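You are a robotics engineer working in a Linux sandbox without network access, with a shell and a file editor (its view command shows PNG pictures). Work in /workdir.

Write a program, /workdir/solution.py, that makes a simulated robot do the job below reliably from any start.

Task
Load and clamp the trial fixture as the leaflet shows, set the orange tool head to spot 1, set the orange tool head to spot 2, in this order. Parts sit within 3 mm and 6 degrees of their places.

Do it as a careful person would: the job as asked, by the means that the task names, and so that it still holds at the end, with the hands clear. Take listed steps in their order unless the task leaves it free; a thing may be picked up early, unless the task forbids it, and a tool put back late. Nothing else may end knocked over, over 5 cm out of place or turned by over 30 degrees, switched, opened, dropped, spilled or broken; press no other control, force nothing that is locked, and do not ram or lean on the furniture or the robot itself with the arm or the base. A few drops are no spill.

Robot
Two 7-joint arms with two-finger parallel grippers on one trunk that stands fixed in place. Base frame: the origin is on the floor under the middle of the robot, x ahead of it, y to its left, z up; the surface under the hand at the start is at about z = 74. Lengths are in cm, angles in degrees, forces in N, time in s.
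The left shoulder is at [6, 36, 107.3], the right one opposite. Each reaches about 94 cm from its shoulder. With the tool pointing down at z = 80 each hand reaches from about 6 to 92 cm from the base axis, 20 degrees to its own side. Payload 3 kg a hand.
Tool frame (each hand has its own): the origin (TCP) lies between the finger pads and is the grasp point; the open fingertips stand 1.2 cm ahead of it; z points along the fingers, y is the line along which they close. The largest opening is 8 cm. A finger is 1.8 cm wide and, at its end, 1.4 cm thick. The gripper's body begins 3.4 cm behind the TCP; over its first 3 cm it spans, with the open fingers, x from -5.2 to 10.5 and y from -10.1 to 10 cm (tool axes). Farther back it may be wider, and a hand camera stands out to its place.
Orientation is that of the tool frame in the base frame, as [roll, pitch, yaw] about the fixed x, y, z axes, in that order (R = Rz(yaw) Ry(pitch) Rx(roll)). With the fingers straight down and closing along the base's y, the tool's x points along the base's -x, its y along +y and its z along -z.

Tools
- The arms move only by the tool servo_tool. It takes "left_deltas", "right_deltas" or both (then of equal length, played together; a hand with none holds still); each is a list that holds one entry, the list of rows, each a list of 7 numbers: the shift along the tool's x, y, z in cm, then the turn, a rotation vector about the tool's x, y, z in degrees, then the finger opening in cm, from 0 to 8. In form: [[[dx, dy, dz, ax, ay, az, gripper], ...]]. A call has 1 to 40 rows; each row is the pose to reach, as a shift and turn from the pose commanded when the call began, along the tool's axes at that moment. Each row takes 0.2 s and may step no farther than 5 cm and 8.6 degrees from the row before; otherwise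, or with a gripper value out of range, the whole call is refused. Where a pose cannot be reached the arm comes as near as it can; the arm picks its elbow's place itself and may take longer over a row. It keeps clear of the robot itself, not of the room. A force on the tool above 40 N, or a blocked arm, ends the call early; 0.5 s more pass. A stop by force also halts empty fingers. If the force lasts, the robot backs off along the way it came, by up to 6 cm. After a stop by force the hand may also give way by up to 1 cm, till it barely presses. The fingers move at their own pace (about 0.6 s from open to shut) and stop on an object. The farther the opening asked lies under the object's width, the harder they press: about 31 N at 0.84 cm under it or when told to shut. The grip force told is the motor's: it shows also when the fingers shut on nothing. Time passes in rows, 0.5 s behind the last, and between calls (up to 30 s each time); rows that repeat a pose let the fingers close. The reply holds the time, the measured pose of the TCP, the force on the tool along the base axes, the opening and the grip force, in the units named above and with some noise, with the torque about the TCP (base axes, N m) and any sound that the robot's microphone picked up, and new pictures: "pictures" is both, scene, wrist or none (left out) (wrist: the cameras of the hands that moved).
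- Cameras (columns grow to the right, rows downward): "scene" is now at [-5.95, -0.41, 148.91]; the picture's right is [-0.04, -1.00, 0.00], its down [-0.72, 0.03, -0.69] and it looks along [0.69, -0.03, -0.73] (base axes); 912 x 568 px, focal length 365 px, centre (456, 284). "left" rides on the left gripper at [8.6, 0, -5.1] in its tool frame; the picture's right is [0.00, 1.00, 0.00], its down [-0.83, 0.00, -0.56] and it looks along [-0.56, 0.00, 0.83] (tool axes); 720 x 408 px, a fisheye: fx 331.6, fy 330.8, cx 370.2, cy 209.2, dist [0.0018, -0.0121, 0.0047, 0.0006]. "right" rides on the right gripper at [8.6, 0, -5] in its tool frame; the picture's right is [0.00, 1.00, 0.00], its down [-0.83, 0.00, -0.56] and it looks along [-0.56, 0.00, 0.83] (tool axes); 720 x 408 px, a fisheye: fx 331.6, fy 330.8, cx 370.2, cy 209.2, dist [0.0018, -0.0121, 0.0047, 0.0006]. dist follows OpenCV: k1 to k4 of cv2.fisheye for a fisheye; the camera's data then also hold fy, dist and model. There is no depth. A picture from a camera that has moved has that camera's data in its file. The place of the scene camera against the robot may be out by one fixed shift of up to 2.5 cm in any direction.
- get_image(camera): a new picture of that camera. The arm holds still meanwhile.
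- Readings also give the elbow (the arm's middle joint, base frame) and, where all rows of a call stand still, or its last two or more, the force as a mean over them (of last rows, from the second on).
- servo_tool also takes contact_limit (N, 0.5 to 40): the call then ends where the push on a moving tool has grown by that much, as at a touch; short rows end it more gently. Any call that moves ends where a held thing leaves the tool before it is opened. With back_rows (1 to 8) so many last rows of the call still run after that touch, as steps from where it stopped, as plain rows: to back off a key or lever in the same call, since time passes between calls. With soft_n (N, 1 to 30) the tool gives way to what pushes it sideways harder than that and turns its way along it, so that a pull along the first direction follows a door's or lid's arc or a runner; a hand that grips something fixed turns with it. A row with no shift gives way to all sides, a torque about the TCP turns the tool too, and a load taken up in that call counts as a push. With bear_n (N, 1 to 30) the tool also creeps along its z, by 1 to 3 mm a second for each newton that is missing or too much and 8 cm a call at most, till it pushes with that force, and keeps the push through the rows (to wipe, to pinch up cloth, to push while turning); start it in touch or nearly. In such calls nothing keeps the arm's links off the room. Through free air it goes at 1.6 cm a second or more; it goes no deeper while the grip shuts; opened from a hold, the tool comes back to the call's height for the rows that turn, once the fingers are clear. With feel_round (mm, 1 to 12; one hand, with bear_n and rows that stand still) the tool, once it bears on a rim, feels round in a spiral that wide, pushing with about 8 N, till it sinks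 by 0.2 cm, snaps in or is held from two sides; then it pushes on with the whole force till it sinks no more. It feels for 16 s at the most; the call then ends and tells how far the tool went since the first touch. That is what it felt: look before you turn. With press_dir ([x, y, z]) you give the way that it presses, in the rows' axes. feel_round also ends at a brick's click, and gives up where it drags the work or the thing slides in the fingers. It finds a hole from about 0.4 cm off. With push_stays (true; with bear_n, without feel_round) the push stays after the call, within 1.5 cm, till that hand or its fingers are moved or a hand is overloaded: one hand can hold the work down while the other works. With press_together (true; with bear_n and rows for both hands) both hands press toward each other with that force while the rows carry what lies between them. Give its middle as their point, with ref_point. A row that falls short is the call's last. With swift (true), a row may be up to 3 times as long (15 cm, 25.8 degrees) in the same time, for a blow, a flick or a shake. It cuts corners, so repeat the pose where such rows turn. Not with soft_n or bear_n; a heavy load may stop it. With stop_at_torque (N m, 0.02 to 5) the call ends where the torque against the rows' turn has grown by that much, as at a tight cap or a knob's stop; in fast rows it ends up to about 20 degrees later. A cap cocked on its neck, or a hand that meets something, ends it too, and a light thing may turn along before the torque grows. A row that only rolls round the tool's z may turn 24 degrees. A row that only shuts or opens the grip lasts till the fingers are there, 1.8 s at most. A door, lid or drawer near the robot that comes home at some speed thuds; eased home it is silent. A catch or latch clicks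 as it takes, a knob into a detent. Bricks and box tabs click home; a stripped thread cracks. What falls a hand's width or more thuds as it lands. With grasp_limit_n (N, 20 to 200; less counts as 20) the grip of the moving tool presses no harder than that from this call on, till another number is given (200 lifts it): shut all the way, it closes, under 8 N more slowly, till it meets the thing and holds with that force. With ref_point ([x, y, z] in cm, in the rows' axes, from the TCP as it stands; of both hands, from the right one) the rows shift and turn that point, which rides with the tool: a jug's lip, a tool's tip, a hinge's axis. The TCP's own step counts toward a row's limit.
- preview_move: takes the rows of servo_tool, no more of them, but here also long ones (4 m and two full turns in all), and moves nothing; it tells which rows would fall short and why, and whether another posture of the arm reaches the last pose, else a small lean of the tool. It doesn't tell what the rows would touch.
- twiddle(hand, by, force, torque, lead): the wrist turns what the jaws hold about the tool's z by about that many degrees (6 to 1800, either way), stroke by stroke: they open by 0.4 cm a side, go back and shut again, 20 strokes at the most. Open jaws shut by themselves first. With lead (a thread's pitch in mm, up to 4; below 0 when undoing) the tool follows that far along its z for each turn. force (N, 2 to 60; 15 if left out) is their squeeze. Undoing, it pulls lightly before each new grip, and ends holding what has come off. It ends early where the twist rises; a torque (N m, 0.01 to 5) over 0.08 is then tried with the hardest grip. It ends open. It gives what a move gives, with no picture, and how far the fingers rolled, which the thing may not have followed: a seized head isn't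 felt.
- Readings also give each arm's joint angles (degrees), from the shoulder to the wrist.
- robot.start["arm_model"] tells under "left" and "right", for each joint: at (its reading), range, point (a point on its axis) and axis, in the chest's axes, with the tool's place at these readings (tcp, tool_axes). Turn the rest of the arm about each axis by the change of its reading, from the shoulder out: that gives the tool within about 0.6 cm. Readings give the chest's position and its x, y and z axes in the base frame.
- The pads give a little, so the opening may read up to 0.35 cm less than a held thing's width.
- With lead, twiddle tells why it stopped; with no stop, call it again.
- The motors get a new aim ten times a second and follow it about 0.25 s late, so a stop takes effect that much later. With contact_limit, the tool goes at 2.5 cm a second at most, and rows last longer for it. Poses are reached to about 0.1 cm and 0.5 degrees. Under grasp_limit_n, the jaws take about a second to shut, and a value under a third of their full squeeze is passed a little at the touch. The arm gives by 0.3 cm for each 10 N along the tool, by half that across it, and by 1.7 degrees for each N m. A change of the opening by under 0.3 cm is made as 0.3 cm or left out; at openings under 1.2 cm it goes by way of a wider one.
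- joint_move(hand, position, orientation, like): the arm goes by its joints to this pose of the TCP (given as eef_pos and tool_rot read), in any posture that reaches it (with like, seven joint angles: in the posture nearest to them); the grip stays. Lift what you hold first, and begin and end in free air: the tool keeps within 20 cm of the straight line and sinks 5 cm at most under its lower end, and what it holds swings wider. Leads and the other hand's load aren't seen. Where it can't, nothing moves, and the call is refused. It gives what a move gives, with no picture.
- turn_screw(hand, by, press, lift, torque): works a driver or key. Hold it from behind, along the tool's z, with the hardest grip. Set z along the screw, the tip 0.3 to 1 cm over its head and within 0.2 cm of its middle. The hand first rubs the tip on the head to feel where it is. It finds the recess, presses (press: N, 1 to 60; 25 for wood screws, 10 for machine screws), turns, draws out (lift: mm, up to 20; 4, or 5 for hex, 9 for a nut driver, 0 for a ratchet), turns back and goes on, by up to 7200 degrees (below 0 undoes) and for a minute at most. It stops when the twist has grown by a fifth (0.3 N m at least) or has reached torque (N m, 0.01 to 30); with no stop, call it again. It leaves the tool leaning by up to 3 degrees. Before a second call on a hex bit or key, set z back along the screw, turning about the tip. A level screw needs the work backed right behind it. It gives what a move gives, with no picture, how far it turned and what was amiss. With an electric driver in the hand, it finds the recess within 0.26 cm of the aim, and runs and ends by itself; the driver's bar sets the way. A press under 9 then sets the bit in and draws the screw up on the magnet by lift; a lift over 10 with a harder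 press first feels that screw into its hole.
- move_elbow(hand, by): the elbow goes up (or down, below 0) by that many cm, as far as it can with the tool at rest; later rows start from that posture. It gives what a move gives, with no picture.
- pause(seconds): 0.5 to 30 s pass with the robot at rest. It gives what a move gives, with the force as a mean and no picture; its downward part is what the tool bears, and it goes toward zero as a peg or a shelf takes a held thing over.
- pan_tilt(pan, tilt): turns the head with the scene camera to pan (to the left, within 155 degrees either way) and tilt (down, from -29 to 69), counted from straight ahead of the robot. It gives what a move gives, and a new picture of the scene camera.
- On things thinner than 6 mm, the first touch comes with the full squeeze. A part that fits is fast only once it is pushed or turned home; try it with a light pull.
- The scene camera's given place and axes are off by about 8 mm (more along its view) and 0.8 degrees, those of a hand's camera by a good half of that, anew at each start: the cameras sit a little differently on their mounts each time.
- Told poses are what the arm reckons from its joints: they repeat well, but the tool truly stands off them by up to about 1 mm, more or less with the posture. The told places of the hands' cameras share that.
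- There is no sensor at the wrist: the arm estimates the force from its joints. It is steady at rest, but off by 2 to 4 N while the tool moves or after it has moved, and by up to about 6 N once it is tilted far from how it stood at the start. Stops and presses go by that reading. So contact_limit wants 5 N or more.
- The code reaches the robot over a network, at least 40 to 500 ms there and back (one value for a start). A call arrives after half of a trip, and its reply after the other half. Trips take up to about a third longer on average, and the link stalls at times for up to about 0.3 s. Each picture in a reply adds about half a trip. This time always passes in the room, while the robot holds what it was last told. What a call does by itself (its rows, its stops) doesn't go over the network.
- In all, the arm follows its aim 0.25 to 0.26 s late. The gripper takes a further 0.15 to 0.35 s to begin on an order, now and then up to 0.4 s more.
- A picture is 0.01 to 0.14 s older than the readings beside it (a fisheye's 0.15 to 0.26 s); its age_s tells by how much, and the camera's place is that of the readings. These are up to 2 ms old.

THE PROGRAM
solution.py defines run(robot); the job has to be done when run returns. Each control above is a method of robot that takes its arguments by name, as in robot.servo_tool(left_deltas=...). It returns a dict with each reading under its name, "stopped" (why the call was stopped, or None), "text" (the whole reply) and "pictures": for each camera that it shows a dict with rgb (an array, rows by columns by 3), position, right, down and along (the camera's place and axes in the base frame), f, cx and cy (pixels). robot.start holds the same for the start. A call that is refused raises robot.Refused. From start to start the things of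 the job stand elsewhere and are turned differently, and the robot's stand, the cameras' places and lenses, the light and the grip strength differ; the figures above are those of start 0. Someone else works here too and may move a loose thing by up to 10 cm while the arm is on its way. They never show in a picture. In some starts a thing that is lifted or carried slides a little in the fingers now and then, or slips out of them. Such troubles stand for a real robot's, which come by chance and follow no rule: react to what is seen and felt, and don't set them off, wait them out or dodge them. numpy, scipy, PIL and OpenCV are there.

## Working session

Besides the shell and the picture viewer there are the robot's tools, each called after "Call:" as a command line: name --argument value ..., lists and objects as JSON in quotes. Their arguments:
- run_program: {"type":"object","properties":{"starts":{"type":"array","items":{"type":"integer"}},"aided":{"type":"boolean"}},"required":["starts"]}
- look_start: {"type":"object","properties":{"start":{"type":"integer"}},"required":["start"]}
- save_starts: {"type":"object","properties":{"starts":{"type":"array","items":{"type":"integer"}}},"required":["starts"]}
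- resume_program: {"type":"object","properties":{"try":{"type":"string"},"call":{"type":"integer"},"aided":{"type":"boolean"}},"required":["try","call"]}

Start 0 reads:
time: 0.0
left_eef_pos: [53.45, 19.23, 107.68]
left_tool_rot: [-180.0, 0.1, 180.0]
left_contact_force: [0.0, 0.0, 0.0]
left_ft_torque: [0.0, 0.0, 0.0]
left_grip_width: 8.0
left_grasp_force: 0.1
left_joint angles: [14.3, -7.8, 5.0, 126.7, 0.8, 61.0, 18.9]
left_elbow: [9.59, 34.4, 139.71]
right_eef_pos: [54.1, -33.75, 108.06]
right_tool_rot: [-180.0, -0.1, 180.0]
right_contact_force: [0.0, 0.0, 0.0]
right_ft_torque: [0.0, 0.0, 0.0]
right_grip_width: 8.0
right_grasp_force: 0.1
right_joint angles: [1.2, -11.6, 1.5, 130.2, 0.3, 61.5, 2.5]
right_elbow: [7.69, -35.78, 139.9]
chest position: [0.02, -0.01, 107.3]
chest axes: [[1.0, -0.0002, 0.0], [0.0002, 1.0, 0.0], [0.0, 0.0, 1.0]]
head pan, tilt: [-2.2, 46.5]
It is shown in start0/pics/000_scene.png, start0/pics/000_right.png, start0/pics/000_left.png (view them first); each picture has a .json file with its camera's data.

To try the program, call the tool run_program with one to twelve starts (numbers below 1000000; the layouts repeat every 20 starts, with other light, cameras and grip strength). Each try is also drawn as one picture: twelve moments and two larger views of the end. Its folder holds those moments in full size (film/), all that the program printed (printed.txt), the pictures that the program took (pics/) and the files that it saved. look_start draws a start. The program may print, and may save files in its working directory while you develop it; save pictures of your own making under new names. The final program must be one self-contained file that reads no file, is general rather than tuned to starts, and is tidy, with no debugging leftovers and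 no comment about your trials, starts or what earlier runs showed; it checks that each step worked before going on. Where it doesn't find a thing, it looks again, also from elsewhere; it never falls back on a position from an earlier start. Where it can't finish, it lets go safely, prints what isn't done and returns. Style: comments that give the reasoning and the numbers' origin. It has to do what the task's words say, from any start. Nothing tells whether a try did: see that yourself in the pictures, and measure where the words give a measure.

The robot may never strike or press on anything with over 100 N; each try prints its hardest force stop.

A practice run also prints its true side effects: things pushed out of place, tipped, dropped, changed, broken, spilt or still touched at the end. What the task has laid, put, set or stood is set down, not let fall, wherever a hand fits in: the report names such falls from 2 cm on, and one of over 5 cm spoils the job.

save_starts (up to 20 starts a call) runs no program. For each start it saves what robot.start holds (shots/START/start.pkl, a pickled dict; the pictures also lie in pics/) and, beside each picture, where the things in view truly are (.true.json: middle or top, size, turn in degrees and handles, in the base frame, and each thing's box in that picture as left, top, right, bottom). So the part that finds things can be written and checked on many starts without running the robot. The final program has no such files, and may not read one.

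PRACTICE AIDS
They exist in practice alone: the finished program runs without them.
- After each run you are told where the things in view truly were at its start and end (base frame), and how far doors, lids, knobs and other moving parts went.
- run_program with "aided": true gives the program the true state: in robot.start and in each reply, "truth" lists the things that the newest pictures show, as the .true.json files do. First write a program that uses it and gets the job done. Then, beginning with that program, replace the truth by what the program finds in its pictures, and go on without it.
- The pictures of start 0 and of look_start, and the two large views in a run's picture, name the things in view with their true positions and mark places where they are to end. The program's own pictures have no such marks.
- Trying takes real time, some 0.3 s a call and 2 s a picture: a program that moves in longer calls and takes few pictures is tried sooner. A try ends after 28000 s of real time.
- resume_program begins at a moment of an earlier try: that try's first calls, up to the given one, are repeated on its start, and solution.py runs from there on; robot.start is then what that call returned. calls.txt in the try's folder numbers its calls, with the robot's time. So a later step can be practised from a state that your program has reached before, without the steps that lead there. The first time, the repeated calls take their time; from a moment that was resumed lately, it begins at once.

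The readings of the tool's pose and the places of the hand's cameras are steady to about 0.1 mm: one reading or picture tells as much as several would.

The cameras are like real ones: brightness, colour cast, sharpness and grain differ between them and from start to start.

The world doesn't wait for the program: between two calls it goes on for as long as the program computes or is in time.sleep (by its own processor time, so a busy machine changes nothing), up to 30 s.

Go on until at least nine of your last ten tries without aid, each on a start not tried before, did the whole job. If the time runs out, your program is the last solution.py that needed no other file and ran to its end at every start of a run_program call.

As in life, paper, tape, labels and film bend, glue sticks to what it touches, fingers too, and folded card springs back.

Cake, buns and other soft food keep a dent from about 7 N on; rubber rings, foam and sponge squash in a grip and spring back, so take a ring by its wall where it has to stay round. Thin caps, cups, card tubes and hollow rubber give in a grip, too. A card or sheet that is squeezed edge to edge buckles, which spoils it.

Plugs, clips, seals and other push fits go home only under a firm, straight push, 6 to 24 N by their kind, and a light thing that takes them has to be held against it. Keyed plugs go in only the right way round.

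```bash
cd /workdir; ls -laR . | head -60; cat start0/pics/*.json; nproc; python3 -c "import cv2,scipy,numpy;print(cv2.__version__,scipy.__version__,numpy.__version__)"
```

```text
.:
total 16
drwxr-xr-x  4 agent agent 4096 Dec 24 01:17 .
drwxr-xr-x 22 root  root  4096 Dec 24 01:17 ..
drwxr-xr-x  2 agent agent 4096 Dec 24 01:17 pics
drwxr-xr-x  3 agent agent 4096 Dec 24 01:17 start0

./pics:
total 8
drwxr-xr-x 2 agent agent 4096 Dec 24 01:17 .
drwxr-xr-x 4 agent agent 4096 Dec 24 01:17 ..

./start0:
total 12
drwxr-xr-x 3 agent agent 4096 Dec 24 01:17 .
drwxr-xr-x 4 agent agent 4096 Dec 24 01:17 ..
drwxr-xr-x 2 agent agent 4096 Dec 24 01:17 pics

./start0/pics:
total 1448
drwxr-xr-x 2 agent agent   4096 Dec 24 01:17 .
drwxr-xr-x 3 agent agent   4096 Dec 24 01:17 ..
-rw-r--r-- 1 agent agent    264 Jan  1  1970 000_left.json
-rw-r--r-- 1 agent agent 378192 Jan  1  1970 000_left.png
-rw-r--r-- 1 agent agent    268 Jan  1  1970 000_right.json
-rw-r--r-- 1 agent agent 365066 Jan  1  1970 000_right.png
-rw-r--r-- 1 agent agent    197 Jan  1  1970 000_scene.json
-rw-r--r-- 1 agent agent 711753 Jan  1  1970 000_scene.png
{"position": [44.9, 19.26, 112.69], "right": [0.0, 1.0, 0.001], "down": [0.8263, -0.0006, 0.5633], "along": [0.5633, 0.0007, -0.8263], "f": 331.6, "cx": 370.2, "cy": 209.2, "fy": 330.8, "dist": [0.0018, -0.0121, 0.0047, 0.0006], "model": "fisheye", "age_s": 0.188}{"position": [45.45, -33.72, 113.2], "right": [0.0004, 1.0, 0.0013], "down": [0.8275, -0.001, 0.5615], "along": [0.5615, 0.0008, -0.8275], "f": 331.6, "cx": 370.2, "cy": 209.2, "fy": 330.8, "dist": [0.0018, -0.0121, 0.0047, 0.0006], "model": "fisheye", "age_s": 0.195}{"position": [-5.95, -0.41, 148.91], "right": [-0.0389, -0.9992, 0.0], "down": [-0.7248, 0.0282, -0.6883], "along": [0.6878, -0.0268, -0.7254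], "f": 365.3, "cx": 456.0, "cy": 284.0, "age_s": 0.043}2
4.12.0 1.16.1 2.3.5
```

View /workdir/start0/pics/000_scene.png

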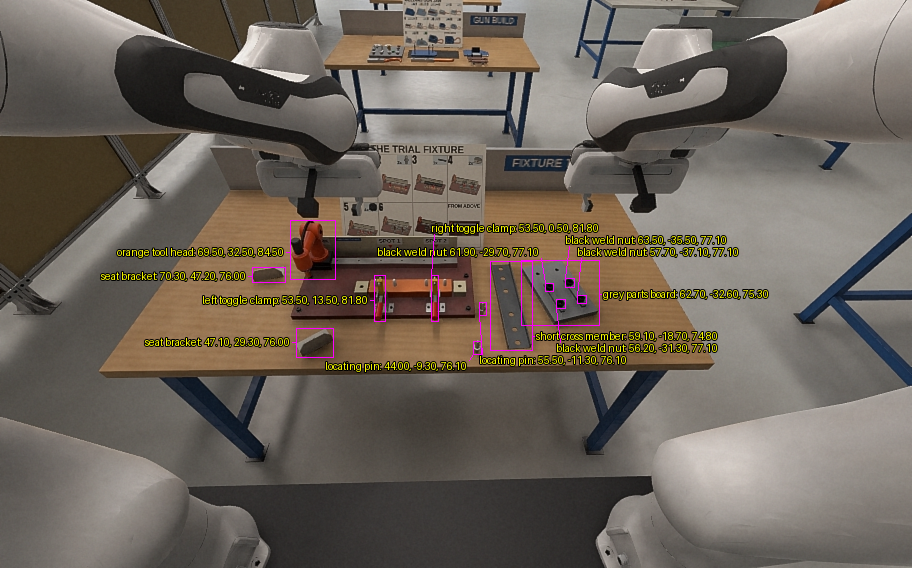

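View /workdir/start0/pics/000_right.png

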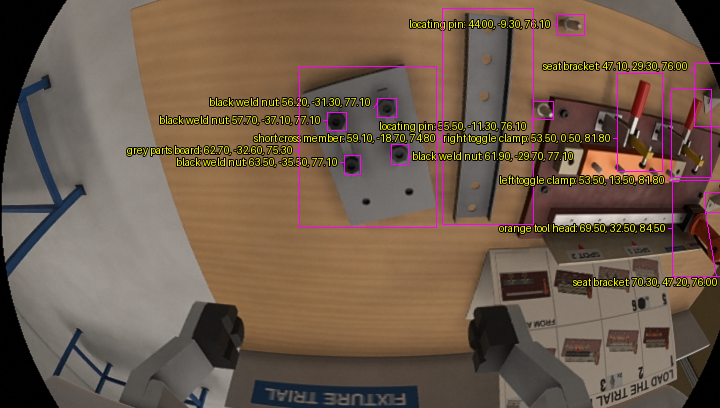

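View /workdir/start0/pics/000_left.png

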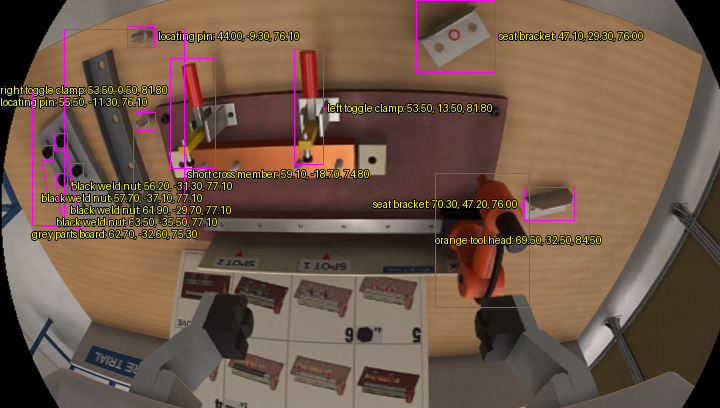

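Call:
save_starts --starts '[0,1,2,3,4,5,6,7,8,9,10,11,12,13,14,15,16,17,18,19]'

```text
shots/0: start.pkl, pics/000_scene.true.json, pics/000_right.true.json, pics/000_left.true.json
shots/1: start.pkl, pics/000_scene.true.json, pics/000_right.true.json, pics/000_left.true.json
shots/2: start.pkl, pics/000_scene.true.json, pics/000_right.true.json, pics/000_left.true.json
shots/3: start.pkl, pics/000_scene.true.json, pics/000_right.true.json, pics/000_left.true.json
shots/4: start.pkl, pics/000_scene.true.json, pics/000_right.true.json, pics/000_left.true.json
shots/5: start.pkl, pics/000_scene.true.json, pics/000_right.true.json, pics/000_left.true.json
shots/6: start.pkl, pics/000_scene.true.json, pics/000_right.true.json, pics/000_left.true.json
shots/7: start.pkl, pics/000_scene.true.json, pics/000_right.true.json, pics/000_left.true.json
shots/8: start.pkl, pics/000_scene.true.json, pics/000_right.true.json, pics/000_left.true.json
shots/9: start.pkl, pics/000_scene.true.json, pics/000_right.true.json, pics/000_left.true.json
shots/10: start.pkl, pics/000_scene.true.json, pics/000_right.true.json, pics/000_left.true.json
shots/11: start.pkl, pics/000_scene.true.json, pics/000_right.true.json, pics/000_left.true.json
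shots/12: start.pkl, pics/000_scene.true.json, pics/000_right.true.json, pics/000_left.true.json
shots/13: start.pkl, pics/000_scene.true.json, pics/000_right.true.json, pics/000_left.true.json
shots/14: start.pkl, pics/000_scene.true.json, pics/000_right.true.json, pics/000_left.true.json
shots/15: start.pkl, pics/000_scene.true.json, pics/000_right.true.json, pics/000_left.true.json
shots/16: start.pkl, pics/000_scene.true.json, pics/000_right.true.json, pics/000_left.true.json
shots/17: start.pkl, pics/000_scene.true.json, pics/000_right.true.json, pics/000_left.true.json
shots/18: start.pkl, pics/000_scene.true.json, pics/000_right.true.json, pics/000_left.true.json
shots/19: start.pkl, pics/000_scene.true.json, pics/000_right.true.json, pics/000_left.true.json
```

Call:
look_start --start 1

```text
time: 0.0
left_eef_pos: [53.51, 27.32, 111.14]
left_tool_rot: [-180.0, 0.0, 180.0]
left_contact_force: [0.0, 0.0, 0.0]
left_ft_torque: [0.0, 0.0, 0.0]
left_grip_width: 7.99
left_grasp_force: 0.0
left_joint angles: [5.0, -12.9, 5.0, 126.8, 1.2, 66.0, 9.4]
left_elbow: [6.91, 35.19, 139.91]
right_eef_pos: [49.46, -18.92, 109.93]
right_tool_rot: [-180.0, 0.1, -179.9]
right_contact_force: [0.0, 0.0, 0.0]
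right_ft_torque: [0.0, 0.0, 0.0]
right_grip_width: 7.99
right_grasp_force: 0.0
right_joint angles: [11.8, -15.3, 9.0, 131.0, 2.6, 64.1, 19.2]
right_elbow: [5.29, -34.79, 139.89]
chest position: [0.02, -0.01, 107.29]
chest axes: [[1.0, -0.0002, 0.0], [0.0002, 1.0, 0.0], [0.0, 0.0, 1.0]]
head pan, tilt: [9.7, 47.5]
pictures: runs/002_start1/pics/000_scene.png, runs/002_start1/pics/000_right.png, runs/002_start1/pics/000_left.png
```

```bash
cd /workdir; cat shots/0/pics/000_scene.true.json; echo; ls shots/0/pics runs runs/*; python3 -c "
import pickle
d=pickle.load(open('shots/0/start.pkl','rb'))
for k,v in d.items():
    if k=='pictures':
        for c,p in v.items(): print(c,{a:(b if a!='rgb' else b.shape) for a,b in p.items()})
    else: print(k,repr(v))
"
```

```text
{"time_s": 0.0, "things": [{"name": "locating pin", "centre": [55.5, -11.3, 76.1], "size": [1.8, 1.8, 4.3], "yaw": 45.0, "tilt": 0, "foot_top_z": [74.0, 78.3], "box": [479, 302, 486, 315]}, {"name": "seat bracket", "centre": [70.3, 47.2, 76.0], "size": [7.6, 4.3, 4.0], "yaw": 104.0, "tilt": 0, "foot_top_z": [74.0, 78.0], "box": [252, 267, 285, 282]}, {"name": "locating pin", "centre": [44.0, -9.3, 76.1], "size": [1.8, 1.8, 4.3], "yaw": -70.0, "tilt": 0, "foot_top_z": [74.0, 78.3], "box": [473, 341, 481, 354]}, {"name": "seat bracket", "centre": [47.1, 29.3, 76.0], "size": [7.6, 4.3, 4.0], "yaw": 127.0, "tilt": 0, "foot_top_z": [74.0, 78.0], "box": [296, 328, 333, 357]}, {"name": "short cross member", "centre": [59.1, -18.7, 74.8], "size": [29.0, 5.6, 1.7], "yaw": 3.0, "tilt": 0, "foot_top_z": [74.0, 75.7], "box": [490, 261, 532, 350]}, {"name": "black weld nut", "centre": [56.2, -31.3, 77.1], "size": [1.9, 2.2, 1.0], "yaw": -75.0, "tilt": 0, "foot_top_z": [76.6, 77.5], "box": [556, 299, 565, 308]}, {"name":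 "black weld nut", "centre": [57.7, -37.1, 77.1], "size": [1.9, 2.2, 1.0], "yaw": -58.0, "tilt": 0, "foot_top_z": [76.6, 77.5], "box": [577, 295, 586, 303]}, {"name": "black weld nut", "centre": [61.9, -29.7, 77.1], "size": [1.9, 2.2, 1.0], "yaw": -41.0, "tilt": 0, "foot_top_z": [76.6, 77.5], "box": [545, 283, 553, 291]}, {"name": "black weld nut", "centre": [63.5, -35.5, 77.1], "size": [1.9, 2.2, 1.0], "yaw": -24.0, "tilt": 0, "foot_top_z": [76.6, 77.5], "box": [565, 278, 574, 287]}, {"name": "orange tool head", "centre": [69.5, 32.5, 84.5], "handles": [[62.3, 32.5, 91.3]], "moves": "slides", "axis": [0.0, -1.0, 0.0], "now": 0.0, "shut_open": [0.0, 34.5], "box": [290, 220, 335, 279]}, {"name": "left toggle clamp", "centre": [53.5, 13.5, 81.8], "handles": [[50.3, 13.5, 81.1]], "moves": "turns", "axis": [0.0, -1.0, 0.0], "pivot": [56.1, 13.5, 80.6], "now": 85.0, "shut_open": [0.0, 85.0], "box": [374, 275, 385, 321]}, {"name": "right toggle clamp", "centre": [53.5, 0.5, 81.8], "handles": [[50.3, 0.5, 81.1]], "moves": "turns", "axis": [0.0, -1.0, 0.0], "pivot": [56.1, 0.5, 80.6], "now": 85.0, "shut_open": [0.0, 85.0], "box": [431, 275, 438, 321]}, {"name": "grey parts board", "centre": [62.7, -32.6, 75.3], "size": [12.4, 20.0, 2.6], "yaw": -75.0, "tilt": 0, "foot_top_z": [74.0, 76.6], "box": [521, 260, 599, 325]}]}
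runs:
002_start1

runs/002_start1:
pics

shots/0/pics:
000_left.json
000_left.png
000_left.true.json
000_right.json
000_right.png
000_right.true.json
000_scene.json
000_scene.png
000_scene.true.json
stopped None
text 'time: 0.0\nleft_eef_pos: [53.45, 19.23, 107.68]\nleft_tool_rot: [-180.0, 0.1, 180.0]\nleft_contact_force: [0.0, 0.0, 0.0]\nleft_ft_torque: [0.0, 0.0, 0.0]\nleft_grip_width: 8.0\nleft_grasp_force: 0.1\nleft_joint angles: [14.3, -7.8, 5.0, 126.7, 0.8, 61.0, 18.9]\nleft_elbow: [9.59, 34.4, 139.71]\nright_eef_pos: [54.1, -33.75, 108.06]\nright_tool_rot: [-180.0, -0.1, 180.0]\nright_contact_force: [0.0, 0.0, 0.0]\nright_ft_torque: [0.0, 0.0, 0.0]\nright_grip_width: 8.0\nright_grasp_force: 0.1\nright_joint angles: [1.2, -11.6, 1.5, 130.2, 0.3, 61.5, 2.5]\nright_elbow: [7.69, -35.78, 139.9]\nchest position: [0.02, -0.01, 107.3]\nchest axes: [[1.0, -0.0002, 0.0], [0.0002, 1.0, 0.0], [0.0, 0.0, 1.0]]\nhead pan, tilt: [-2.2, 46.5]'
time 0.0
left_eef_pos [53.45, 19.23, 107.68]
left_tool_rot [-180.0, 0.1, 180.0]
left_contact_force [0.0, 0.0, 0.0]
left_ft_torque [0.0, 0.0, 0.0]
left_grip_width 8.0
left_grasp_force 0.1
left_joint angles [14.3, -7.8, 5.0, 126.7, 0.8, 61.0, 18.9]
left_elbow [9.59, 34.4, 139.71]
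right_eef_pos [54.1, -33.75, 108.06]
right_tool_rot [-180.0, -0.1, 180.0]
right_contact_force [0.0, 0.0, 0.0]
right_ft_torque [0.0, 0.0, 0.0]
right_grip_width 8.0
right_grasp_force 0.1
right_joint angles [1.2, -11.6, 1.5, 130.2, 0.3, 61.5, 2.5]
right_elbow [7.69, -35.78, 139.9]
chest position [0.02, -0.01, 107.3]
chest axes [[1.0, -0.0002, 0.0], [0.0002, 1.0, 0.0], [0.0, 0.0, 1.0]]
head pan, tilt [-2.2, 46.5]
scene {'position': array([ -5.95,  -0.41, 148.91]), 'right': array([-0.0389, -0.9992,  0.    ]), 'down': array([-0.7248,  0.0282, -0.6883]), 'along': array([ 0.6878, -0.0268, -0.7254]), 'f': 365.3, 'cx': 456.0, 'cy': 284.0, 'age_s': 0.043, 'rgb': (568, 912, 3)}
right {'position': array([ 45.45, -33.72, 113.2 ]), 'right': array([4.0e-04, 1.0e+00, 1.3e-03]), 'down': array([ 0.8275, -0.001 ,  0.5615]), 'along': array([ 5.615e-01,  8.000e-04, -8.275e-01]), 'f': 331.6, 'cx': 370.2, 'cy': 209.2, 'fy': 330.8, 'dist': array([ 0.0018, -0.0121,  0.0047,  0.0006]), 'model': 'fisheye', 'age_s': 0.195, 'rgb': (408, 720, 3)}
left {'position': array([ 44.9 ,  19.26, 112.69]), 'right': array([0.   , 1.   , 0.001]), 'down': array([ 8.263e-01, -6.000e-04,  5.633e-01]), 'along': array([ 5.633e-01,  7.000e-04, -8.263e-01]), 'f': 331.6, 'cx': 370.2, 'cy': 209.2, 'fy': 330.8, 'dist': array([ 0.0018, -0.0121,  0.0047,  0.0006]), 'model': 'fisheye', 'age_s': 0.188, 'rgb': (408, 720, 3)}
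arm_model {'left': {'at': [14.29, -7.8, 4.98, 126.68, 0.76, 61.04, 18.88], 'range': [[-164.0, 164.0], [-99.0, 99.0], [-164.0, 164.0], [6.0, 174.0], [-164.0, 164.0], [-33.0, 179.0], [-209.0, 119.0]], 'point': [[6.0, 36.0, 0.0], [6.0, 36.0, 0.0], [1.84, 37.06, 31.31], [9.56, 34.35, 32.42], [45.11, 22.1, 21.08], [45.11, 22.1, 21.08], [53.44, 19.25, 10.39]], 'axis': [[0.0, 0.0, -1.0], [0.2469, 0.969, 0.0], [0.1315, -0.0335, -0.9907], [0.3293, 0.9442, 0.0118], [-0.8284, 0.2829, 0.4834], [0.3233, 0.9463, 0.0002], [-0.0009, 0.0001, 1.0]], 'slides': [False, False, False, False, False, False, False], 'tcp': [53.45, 19.25, 0.39], 'tool_axes': [[-1.0, -0.0003, -0.0009], [-0.0003, 1.0, -0.0001], [0.0009, -0.0001, -1.0]]}, 'right': {'at': [1.15, -11.58, 1.48, 130.17, 0.34, 61.49, 2.45], 'range': [[-164.0, 164.0], [-99.0, 99.0], [-164.0, 164.0], [6.0, 174.0], [-164.0, 164.0], [-33.0, 179.0], [-209.0, 119.0]], 'point': [[6.0, -36.0, 0.0], [6.0, -36.0, 0.0], [-0.34, -36.13, 30.96], [7.73, -35.75, 32.61], [45.36, -34.1, 21.48], [45.36, -34.1, 21.48], [54.14, -33.73, 10.76]], 'axis': [[0.0, 0.0, 1.0], [-0.0201, 0.9998, 0.0], [-0.2007, -0.004, 0.9796], [-0.0453, 0.999, -0.0052], [0.8772, 0.0373, -0.4786], [-0.0425, 0.9991, 0.0], [-0.0015, 0.0, -1.0]], 'slides': [False, False, False, False, False, False, False], 'tcp': [54.12, -33.73, 0.76], 'tool_axes': [[-1.0, 0.0003, 0.0015], [0.0003, 1.0, 0.0], [-0.0015, 0.0, -1.0]]}}
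```

View /workdir/runs/002_start1/pics/000_scene.png

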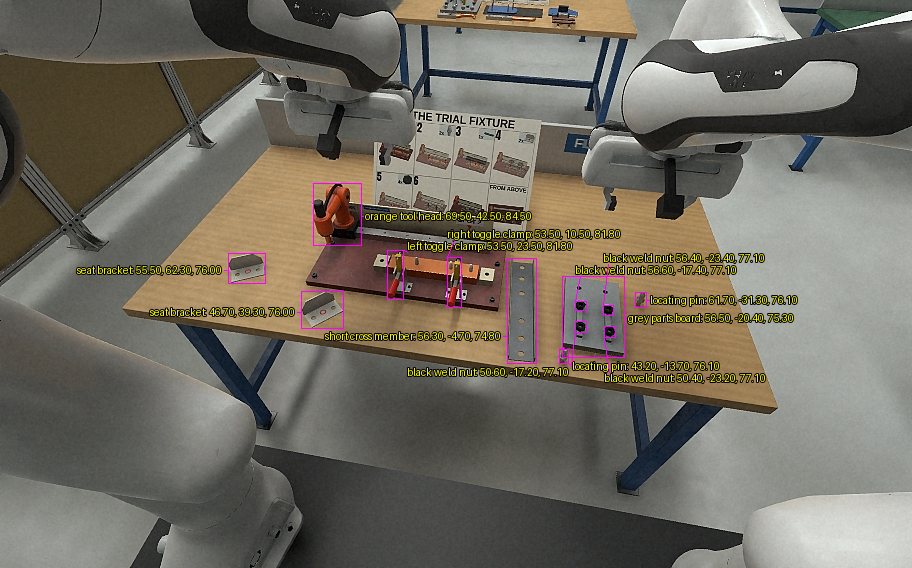

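```bash
cd /workdir; cat > tab.py <<'E'
import json,pickle
for s in range(20):
    T={}
    for c in ['scene','left','right']:
        for t in json.load(open(f'shots/{s}/pics/000_{c}.true.json'))['things']:
            T[(t['name'],tuple(t['centre']))]=t
    d=pickle.load(open(f'shots/{s}/start.pkl','rb'))
    print('---',s,d['left_eef_pos'],d['right_eef_pos'],d['head pan, tilt'],d['chest position'])
    for k in sorted(T):
        t=T[k]
        if 'nut' in k[0]: continue
        print('  ',k[0],k[1],t.get('size',''),t.get('yaw',''),t.get('tilt',''),t.get('axis',''),t.get('now',''),t.get('shut_open',''))
    print('   nuts',len([k for k in T if 'nut' in k[0]]))
E
python3 tab.py
```

```text
--- 0 [53.45, 19.23, 107.68] [54.1, -33.75, 108.06] [-2.2, 46.5] [0.02, -0.01, 107.3]
   grey parts board (62.7, -32.6, 75.3) [12.4, 20.0, 2.6] -75.0 0   
   left toggle clamp (53.5, 13.5, 81.8)    [0.0, -1.0, 0.0] 85.0 [0.0, 85.0]
   locating pin (44.0, -9.3, 76.1) [1.8, 1.8, 4.3] -70.0 0   
   locating pin (55.5, -11.3, 76.1) [1.8, 1.8, 4.3] 45.0 0   
   orange tool head (69.5, 32.5, 84.5)    [0.0, -1.0, 0.0] 0.0 [0.0, 34.5]
   right toggle clamp (53.5, 0.5, 81.8)    [0.0, -1.0, 0.0] 85.0 [0.0, 85.0]
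   seat bracket (47.1, 29.3, 76.0) [7.6, 4.3, 4.0] 127.0 0   
   seat bracket (70.3, 47.2, 76.0) [7.6, 4.3, 4.0] 104.0 0   
   short cross member (59.1, -18.7, 74.8) [29.0, 5.6, 1.7] 3.0 0   
   nuts 4
--- 1 [53.51, 27.32, 111.14] [49.46, -18.92, 109.93] [9.7, 47.5] [0.02, -0.01, 107.29]
   grey parts board (56.5, -20.4, 75.3) [12.4, 20.0, 2.6] -92.0 0   
   left toggle clamp (53.5, 23.5, 81.8)    [0.0, -1.0, 0.0] 85.0 [0.0, 85.0]
   locating pin (43.2, -13.7, 76.1) [1.8, 1.8, 4.3] 57.0 0   
   locating pin (61.7, -31.3, 76.1) [1.8, 1.8, 4.3] 110.0 0   
   orange tool head (69.5, 42.5, 84.5)    [0.0, -1.0, 0.0] 0.0 [0.0, 34.5]
   right toggle clamp (53.5, 10.5, 81.8)    [0.0, -1.0, 0.0] 85.0 [0.0, 85.0]
   seat bracket (46.7, 39.3, 76.0) [7.6, 4.3, 4.0] -42.0 0   
   seat bracket (55.5, 62.3, 76.0) [7.6, 4.3, 4.0] -60.0 0   
   short cross member (56.3, -4.7, 74.8) [29.0, 5.6, 1.7] 3.0 0   
   nuts 4
--- 2 [44.25, 33.17, 111.77] [64.39, -10.1, 114.49] [20.5, 49.3] [0.0, 0.01, 107.3]
   grey parts board (45.3, -15.0, 75.3) [12.4, 20.0, 2.6] -83.0 0   
   left toggle clamp (43.5, 28.5, 81.8)    [0.0, -1.0, 0.0] 85.0 [0.0, 85.0]
   locating pin (36.0, -9.3, 76.1) [1.8, 1.8, 4.3] -123.0 0   
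   locating pin (41.5, 6.0, 76.1) [1.8, 1.8, 4.3] 79.0 0   
   orange tool head (59.5, 47.5, 84.5)    [0.0, -1.0, 0.0] 0.0 [0.0, 34.5]
   right toggle clamp (43.5, 15.5, 81.8)    [0.0, -1.0, 0.0] 85.0 [0.0, 85.0]
   seat bracket (37.7, 13.9, 76.0) [7.6, 4.3, 4.0] 123.0 0   
   seat bracket (39.2, 49.7, 76.0) [7.6, 4.3, 4.0] -49.0 0   
   short cross member (50.9, -0.4, 74.8) [29.0, 5.6, 1.7] -1.0 0   
   nuts 4
--- 3 [50.41, 11.09, 109.41] [50.1, -34.02, 110.14] [1.1, 46.8] [0.03, 0.0, 107.3]
   grey parts board (61.6, -39.4, 75.3) [12.4, 20.0, 2.6] -87.0 0   
   left toggle clamp (53.5, 8.5, 81.8)    [0.0, -1.0, 0.0] 85.0 [0.0, 85.0]
   locating pin (48.2, -30.3, 76.1) [1.8, 1.8, 4.3] -99.0 0   
   locating pin (74.2, -16.6, 76.1) [1.8, 1.8, 4.3] 144.0 0   
   orange tool head (69.5, 27.5, 84.5)    [0.0, -1.0, 0.0] 0.0 [0.0, 34.5]
   right toggle clamp (53.5, -4.5, 81.8)    [0.0, -1.0, 0.0] 85.0 [0.0, 85.0]
   seat bracket (46.7, 7.5, 76.0) [7.6, 4.3, 4.0] -173.0 0   
   seat bracket (58.4, 52.2, 76.0) [7.6, 4.3, 4.0] -112.0 0   
   short cross member (60.0, -22.2, 74.8) [29.0, 5.6, 1.7] 0.0 0   
   nuts 4
--- 4 [52.87, 23.93, 107.62] [48.18, -21.08, 114.54] [4.1, 46.4] [0.0, 0.0, 107.28]
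   grey parts board (61.9, -29.4, 75.3) [12.4, 20.0, 2.6] -103.0 0   
   left toggle clamp (53.5, 18.5, 81.8)    [0.0, -1.0, 0.0] 85.0 [0.0, 85.0]
   locating pin (45.6, 7.8, 76.1) [1.8, 1.8, 4.3] -134.0 0   
   locating pin (55.8, -34.9, 76.1) [1.8, 1.8, 4.3] 174.0 0   
   orange tool head (69.5, 37.5, 84.5)    [0.0, -1.0, 0.0] 0.0 [0.0, 34.5]
   right toggle clamp (53.5, 5.5, 81.8)    [0.0, -1.0, 0.0] 85.0 [0.0, 85.0]
   seat bracket (47.0, 36.5, 76.0) [7.6, 4.3, 4.0] -102.0 0   
   seat bracket (47.6, 22.3, 76.0) [7.6, 4.3, 4.0] -104.0 0   
   short cross member (57.2, -12.1, 74.8) [29.0, 5.6, 1.7] -173.0 0   
   nuts 4
--- 5 [56.98, 35.76, 114.34] [54.12, -18.45, 104.73] [12.4, 49.3] [-0.01, -0.01, 107.29]
   grey parts board (52.5, -14.1, 75.3) [12.4, 20.0, 2.6] -92.0 0   
   left toggle clamp (43.5, 28.5, 81.8)    [0.0, -1.0, 0.0] 85.0 [0.0, 85.0]
   locating pin (37.9, -10.1, 76.1) [1.8, 1.8, 4.3] -28.0 0   
   locating pin (53.1, -29.5, 76.1) [1.8, 1.8, 4.3] -155.0 0   
   orange tool head (59.5, 47.5, 84.5)    [0.0, -1.0, 0.0] 0.0 [0.0, 34.5]
   right toggle clamp (43.5, 15.5, 81.8)    [0.0, -1.0, 0.0] 85.0 [0.0, 85.0]
   seat bracket (36.7, 44.3, 76.0) [7.6, 4.3, 4.0] 33.0 0   
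   seat bracket (38.7, 57.3, 76.0) [7.6, 4.3, 4.0] -131.0 0   
   short cross member (48.3, 0.3, 74.8) [29.0, 5.6, 1.7] -10.0 0   
   nuts 4
--- 6 [58.71, 29.71, 105.79] [49.84, -13.47, 106.27] [9.6, 45.4] [-0.01, -0.01, 107.29]
   grey parts board (78.0, -23.4, 75.3) [12.4, 20.0, 2.6] -78.0 0   
   left toggle clamp (58.5, 23.5, 81.8)    [0.0, -1.0, 0.0] 85.0 [0.0, 85.0]
   locating pin (51.1, 0.1, 76.1) [1.8, 1.8, 4.3] 179.0 0   
   locating pin (58.2, 5.2, 76.1) [1.8, 1.8, 4.3] 151.0 0   
   orange tool head (74.5, 42.5, 84.5)    [0.0, -1.0, 0.0] 0.0 [0.0, 34.5]
   right toggle clamp (58.5, 10.5, 81.8)    [0.0, -1.0, 0.0] 85.0 [0.0, 85.0]
   seat bracket (52.7, 46.6, 76.0) [7.6, 4.3, 4.0] -11.0 0   
   seat bracket (53.3, 26.8, 76.0) [7.6, 4.3, 4.0] 14.0 0   
   short cross member (68.0, -5.7, 74.8) [29.0, 5.6, 1.7] 0.0 0   
   nuts 4
--- 7 [52.77, 29.34, 109.7] [51.95, -17.72, 111.93] [15.2, 46.5] [0.02, 0.0, 107.3]
   grey parts board (67.6, -21.5, 75.3) [12.4, 20.0, 2.6] -92.0 0   
   left toggle clamp (48.5, 23.5, 81.8)    [0.0, -1.0, 0.0] 85.0 [0.0, 85.0]
   locating pin (43.6, -14.1, 76.1) [1.8, 1.8, 4.3] -74.0 0   
   locating pin (51.1, -11.9, 76.1) [1.8, 1.8, 4.3] 51.0 0   
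   orange tool head (64.5, 42.5, 84.5)    [0.0, -1.0, 0.0] 0.0 [0.0, 34.5]
   right toggle clamp (48.5, 10.5, 81.8)    [0.0, -1.0, 0.0] 85.0 [0.0, 85.0]
   seat bracket (41.9, 26.5, 76.0) [7.6, 4.3, 4.0] -73.0 0   
   seat bracket (44.5, 48.9, 76.0) [7.6, 4.3, 4.0] -167.0 0   
   short cross member (55.6, -5.4, 74.8) [29.0, 5.6, 1.7] 2.0 0   
   nuts 4
--- 8 [61.0, 29.06, 113.94] [53.03, -22.89, 114.79] [6.7, 44.8] [-0.01, -0.01, 107.3]
   grey parts board (61.1, -25.7, 75.3) [12.4, 20.0, 2.6] -91.0 0   
   left toggle clamp (53.5, 18.5, 81.8)    [0.0, -1.0, 0.0] 85.0 [0.0, 85.0]
   locating pin (45.7, 5.2, 76.1) [1.8, 1.8, 4.3] -61.0 0   
   locating pin (46.9, -37.3, 76.1) [1.8, 1.8, 4.3] -22.0 0   
   orange tool head (69.5, 37.5, 84.5)    [0.0, -1.0, 0.0] 0.0 [0.0, 34.5]
   right toggle clamp (53.5, 5.5, 81.8)    [0.0, -1.0, 0.0] 85.0 [0.0, 85.0]
   seat bracket (45.8, 29.4, 76.0) [7.6, 4.3, 4.0] -74.0 0   
   seat bracket (53.7, 49.1, 76.0) [7.6, 4.3, 4.0] -26.0 0   
   short cross member (64.4, -9.7, 74.8) [29.0, 5.6, 1.7] -173.0 0   
   nuts 4
--- 9 [53.86, 21.25, 112.31] [51.8, -21.22, 107.47] [3.2, 47.1] [-0.02, 0.0, 107.31]
   grey parts board (57.0, -29.5, 75.3) [12.4, 20.0, 2.6] -100.0 0   
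   left toggle clamp (53.5, 13.5, 81.8)    [0.0, -1.0, 0.0] 85.0 [0.0, 85.0]
   locating pin (62.5, -10.3, 76.1) [1.8, 1.8, 4.3] 117.0 0   
   locating pin (74.5, -21.4, 76.1) [1.8, 1.8, 4.3] 19.0 0   
   orange tool head (69.5, 32.5, 84.5)    [0.0, -1.0, 0.0] 0.0 [0.0, 34.5]
   right toggle clamp (53.5, 0.5, 81.8)    [0.0, -1.0, 0.0] 85.0 [0.0, 85.0]
   seat bracket (46.8, 19.3, 76.0) [7.6, 4.3, 4.0] 46.0 0   
   seat bracket (47.5, 45.5, 76.0) [7.6, 4.3, 4.0] -137.0 0   
   short cross member (46.2, -5.5, 74.8) [29.0, 5.6, 1.7] -84.0 0   
   nuts 4
--- 10 [64.39, 15.4, 111.41] [50.22, -34.05, 105.85] [1.9, 45.3] [0.01, 0.01, 107.3]
   grey parts board (61.0, -34.2, 75.3) [12.4, 20.0, 2.6] -80.0 0   
   left toggle clamp (53.5, 13.5, 81.8)    [0.0, -1.0, 0.0] 85.0 [0.0, 85.0]
   locating pin (46.3, -13.1, 76.1) [1.8, 1.8, 4.3] 65.0 0   
   locating pin (76.7, -31.5, 76.1) [1.8, 1.8, 4.3] 78.0 0   
   orange tool head (69.5, 32.5, 84.5)    [0.0, -1.0, 0.0] 0.0 [0.0, 34.5]
   right toggle clamp (53.5, 0.5, 81.8)    [0.0, -1.0, 0.0] 85.0 [0.0, 85.0]
   seat bracket (46.1, 15.1, 76.0) [7.6, 4.3, 4.0] 33.0 0   
   seat bracket (46.9, 26.3, 76.0) [7.6, 4.3, 4.0] -149.0 0   
   short cross member (65.6, -16.1, 74.8) [29.0, 5.6, 1.7] 14.0 0   
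   nuts 4
--- 11 [57.49, 10.8, 114.59] [50.49, -30.85, 105.48] [-5.7, 49.0] [-0.0, 0.01, 107.3]
   grey parts board (51.5, -34.2, 75.3) [12.4, 20.0, 2.6] -86.0 0   
   left toggle clamp (48.5, 8.5, 81.8)    [0.0, -1.0, 0.0] 85.0 [0.0, 85.0]
   locating pin (47.5, -48.3, 76.1) [1.8, 1.8, 4.3] -93.0 0   
   locating pin (48.5, -2.1, 76.1) [1.8, 1.8, 4.3] -98.0 0   
   orange tool head (64.5, 27.5, 84.5)    [0.0, -1.0, 0.0] 0.0 [0.0, 34.5]
   right toggle clamp (48.5, -4.5, 81.8)    [0.0, -1.0, 0.0] 85.0 [0.0, 85.0]
   seat bracket (42.0, 0.9, 76.0) [7.6, 4.3, 4.0] -175.0 0   
   seat bracket (43.6, 11.0, 76.0) [7.6, 4.3, 4.0] -120.0 0   
   short cross member (57.1, -21.3, 74.8) [29.0, 5.6, 1.7] 174.0 0   
   nuts 4
--- 12 [63.52, 24.86, 110.24] [57.92, -26.82, 112.04] [4.9, 46.1] [0.0, -0.02, 107.31]
   grey parts board (62.7, -28.4, 75.3) [12.4, 20.0, 2.6] -75.0 0   
   leaflet (96.3, 16.5, 87.3) [42.0, 19.3, 26.5] -79.0 0   
   left toggle clamp (53.5, 18.5, 81.8)    [0.0, -1.0, 0.0] 85.0 [0.0, 85.0]
   locating pin (48.5, -27.2, 76.1) [1.8, 1.8, 4.3] -12.0 0   
   locating pin (68.7, -33.8, 76.1) [1.8, 1.8, 4.3] -11.0 0   
   orange tool head (69.5, 37.5, 84.5)    [0.0, -1.0, 0.0] 0.0 [0.0, 34.5]
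   right toggle clamp (53.5, 5.5, 81.8)    [0.0, -1.0, 0.0] 85.0 [0.0, 85.0]
   seat bracket (46.0, 17.0, 76.0) [7.6, 4.3, 4.0] -150.0 0   
   seat bracket (46.8, 40.3, 76.0) [7.6, 4.3, 4.0] -106.0 0   
   short cross member (67.2, -13.5, 74.8) [29.0, 5.6, 1.7] -3.0 0   
   nuts 4
--- 13 [48.03, 23.38, 114.58] [53.84, -22.1, 108.39] [9.4, 46.8] [-0.0, 0.0, 107.32]
   grey parts board (56.5, -19.8, 75.3) [12.4, 20.0, 2.6] -85.0 0   
   left toggle clamp (48.5, 23.5, 81.8)    [0.0, -1.0, 0.0] 85.0 [0.0, 85.0]
   locating pin (45.4, -6.7, 76.1) [1.8, 1.8, 4.3] -160.0 0   
   locating pin (75.6, -16.2, 76.1) [1.8, 1.8, 4.3] -58.0 0   
   orange tool head (64.5, 42.5, 84.5)    [0.0, -1.0, 0.0] 0.0 [0.0, 34.5]
   right toggle clamp (48.5, 10.5, 81.8)    [0.0, -1.0, 0.0] 85.0 [0.0, 85.0]
   seat bracket (41.8, 23.0, 76.0) [7.6, 4.3, 4.0] -129.0 0   
   seat bracket (60.1, 58.3, 76.0) [7.6, 4.3, 4.0] 46.0 0   
   short cross member (64.2, -4.4, 74.8) [29.0, 5.6, 1.7] -168.0 0   
   nuts 4
--- 14 [67.29, 12.46, 108.77] [54.52, -27.94, 114.8] [2.2, 46.0] [-0.01, 0.01, 107.3]
   grey parts board (65.0, -30.5, 75.3) [12.4, 20.0, 2.6] -90.0 0   
   leaflet (103.0, 9.7, 87.3) [42.0, 19.3, 26.5] -95.0 0   
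   left toggle clamp (58.5, 13.5, 81.8)    [0.0, -1.0, 0.0] 85.0 [0.0, 85.0]
   locating pin (69.4, -43.8, 76.1) [1.8, 1.8, 4.3] 160.0 0   
   locating pin (84.9, -26.3, 76.1) [1.8, 1.8, 4.3] -134.0 0   
   orange tool head (74.5, 32.5, 84.5)    [0.0, -1.0, 0.0] 0.0 [0.0, 34.5]
   right toggle clamp (58.5, 0.5, 81.8)    [0.0, -1.0, 0.0] 85.0 [0.0, 85.0]
   seat bracket (51.2, 10.8, 76.0) [7.6, 4.3, 4.0] -18.0 0   
   seat bracket (58.7, 47.0, 76.0) [7.6, 4.3, 4.0] 116.0 0   
   short cross member (73.0, -18.1, 74.8) [29.0, 5.6, 1.7] -174.0 0   
   nuts 4
--- 15 [52.38, 12.2, 109.98] [57.3, -32.13, 112.82] [6.4, 51.2] [0.02, -0.01, 107.31]
   grey parts board (46.4, -24.9, 75.3) [12.4, 20.0, 2.6] -90.0 0   
   leaflet (81.6, 13.6, 87.3) [42.0, 19.3, 26.5] -93.0 0   
   left toggle clamp (38.5, 18.5, 81.8)    [0.0, -1.0, 0.0] 85.0 [0.0, 85.0]
   locating pin (30.4, -27.0, 76.1) [1.8, 1.8, 4.3] -41.0 0   
   locating pin (46.1, -35.8, 76.1) [1.8, 1.8, 4.3] 80.0 0   
   orange tool head (54.5, 37.5, 84.5)    [0.0, -1.0, 0.0] 0.0 [0.0, 34.5]
   right toggle clamp (38.5, 5.5, 81.8)    [0.0, -1.0, 0.0] 85.0 [0.0, 85.0]
   seat bracket (33.6, 38.9, 76.0) [7.6, 4.3, 4.0] -37.0 0   
   seat bracket (43.5, 50.6, 76.0) [7.6, 4.3, 4.0] -105.0 0   
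   short cross member (44.8, -11.2, 74.8) [29.0, 5.6, 1.7] 179.0 0   
   nuts 4
--- 16 [60.19, 14.3, 109.55] [54.96, -38.71, 114.74] [-4.1, 47.6] [-0.01, -0.0, 107.3]
   grey parts board (60.0, -30.5, 75.3) [12.4, 20.0, 2.6] -90.0 0   
   left toggle clamp (53.5, 13.5, 81.8)    [0.0, -1.0, 0.0] 85.0 [0.0, 85.0]
   locating pin (54.5, -44.0, 76.1) [1.8, 1.8, 4.3] 109.0 0   
   locating pin (81.4, -23.6, 76.1) [1.8, 1.8, 4.3] -139.0 0   
   orange tool head (69.5, 32.5, 84.5)    [0.0, -1.0, 0.0] 0.0 [0.0, 34.5]
   right toggle clamp (53.5, 0.5, 81.8)    [0.0, -1.0, 0.0] 85.0 [0.0, 85.0]
   seat bracket (44.4, 14.3, 76.0) [7.6, 4.3, 4.0] -92.0 0   
   seat bracket (48.2, 33.1, 76.0) [7.6, 4.3, 4.0] 44.0 0   
   short cross member (61.7, -18.3, 74.8) [29.0, 5.6, 1.7] -6.0 0   
   nuts 4
--- 17 [58.67, 20.95, 114.74] [60.8, -31.57, 111.55] [10.8, 47.1] [0.01, 0.02, 107.3]
   grey parts board (60.0, -25.5, 75.3) [12.4, 20.0, 2.6] -90.0 0   
   left toggle clamp (53.5, 18.5, 81.8)    [0.0, -1.0, 0.0] 85.0 [0.0, 85.0]
   locating pin (44.0, -28.5, 76.1) [1.8, 1.8, 4.3] -46.0 0   
   locating pin (80.6, -18.5, 76.1) [1.8, 1.8, 4.3] -145.0 0   
   orange tool head (69.5, 37.5, 84.5)    [0.0, -1.0, 0.0] 0.0 [0.0, 34.5]
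   right toggle clamp (53.5, 5.5, 81.8)    [0.0, -1.0, 0.0] 85.0 [0.0, 85.0]
   seat bracket (47.1, 34.2, 76.0) [7.6, 4.3, 4.0] -157.0 0   
   seat bracket (60.1, 51.4, 76.0) [7.6, 4.3, 4.0] -85.0 0   
   short cross member (68.1, -8.7, 74.8) [29.0, 5.6, 1.7] -175.0 0   
   nuts 4
--- 18 [59.47, 21.06, 104.51] [42.66, -29.27, 108.01] [-0.2, 48.6] [0.02, -0.01, 107.33]
   grey parts board (61.1, -34.0, 75.3) [12.4, 20.0, 2.6] -68.0 0   
   left toggle clamp (48.5, 13.5, 81.8)    [0.0, -1.0, 0.0] 85.0 [0.0, 85.0]
   locating pin (45.6, -5.8, 76.1) [1.8, 1.8, 4.3] -82.0 0   
   locating pin (55.9, -13.2, 76.1) [1.8, 1.8, 4.3] 167.0 0   
   orange tool head (64.5, 32.5, 84.5)    [0.0, -1.0, 0.0] 0.0 [0.0, 34.5]
   right toggle clamp (48.5, 0.5, 81.8)    [0.0, -1.0, 0.0] 85.0 [0.0, 85.0]
   seat bracket (43.5, 25.5, 76.0) [7.6, 4.3, 4.0] 95.0 0   
   seat bracket (51.9, 44.5, 76.0) [7.6, 4.3, 4.0] 15.0 0   
   short cross member (60.0, -19.3, 74.8) [29.0, 5.6, 1.7] -3.0 0   
   nuts 4
--- 19 [61.73, 28.33, 114.24] [61.62, -24.29, 114.41] [0.9, 51.1] [-0.0, 0.01, 107.3]
   grey parts board (57.1, -12.0, 75.3) [12.4, 20.0, 2.6] -108.0 0   
   left toggle clamp (43.5, 23.5, 81.8)    [0.0, -1.0, 0.0] 85.0 [0.0, 85.0]
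   locating pin (38.0, -7.9, 76.1) [1.8, 1.8, 4.3] -121.0 0   
   locating pin (51.9, -3.1, 76.1) [1.8, 1.8, 4.3] -93.0 0   
   orange tool head (59.5, 42.5, 84.5)    [0.0, -1.0, 0.0] 0.0 [0.0, 34.5]
   right toggle clamp (43.5, 10.5, 81.8)    [0.0, -1.0, 0.0] 85.0 [0.0, 85.0]
   seat bracket (37.3, 14.5, 76.0) [7.6, 4.3, 4.0] -127.0 0   
   seat bracket (56.6, 53.2, 76.0) [7.6, 4.3, 4.0] 161.0 0   
   short cross member (51.7, -32.8, 74.8) [29.0, 5.6, 1.7] 11.0 0   
   nuts 4
```

```bash
cd /workdir; python3 -c "
from PIL import Image
W=Image.new('RGB',(4*500,5*260))
for s in range(20):
    im=Image.open(f'shots/{s}/pics/000_scene.png').crop((80,80,830,470)).resize((500,260),Image.LANCZOS)
    W.paste(im,((s%4)*500,(s//4)*260))
W.save('pics/all.png')
"
```

```text
(no output)
```

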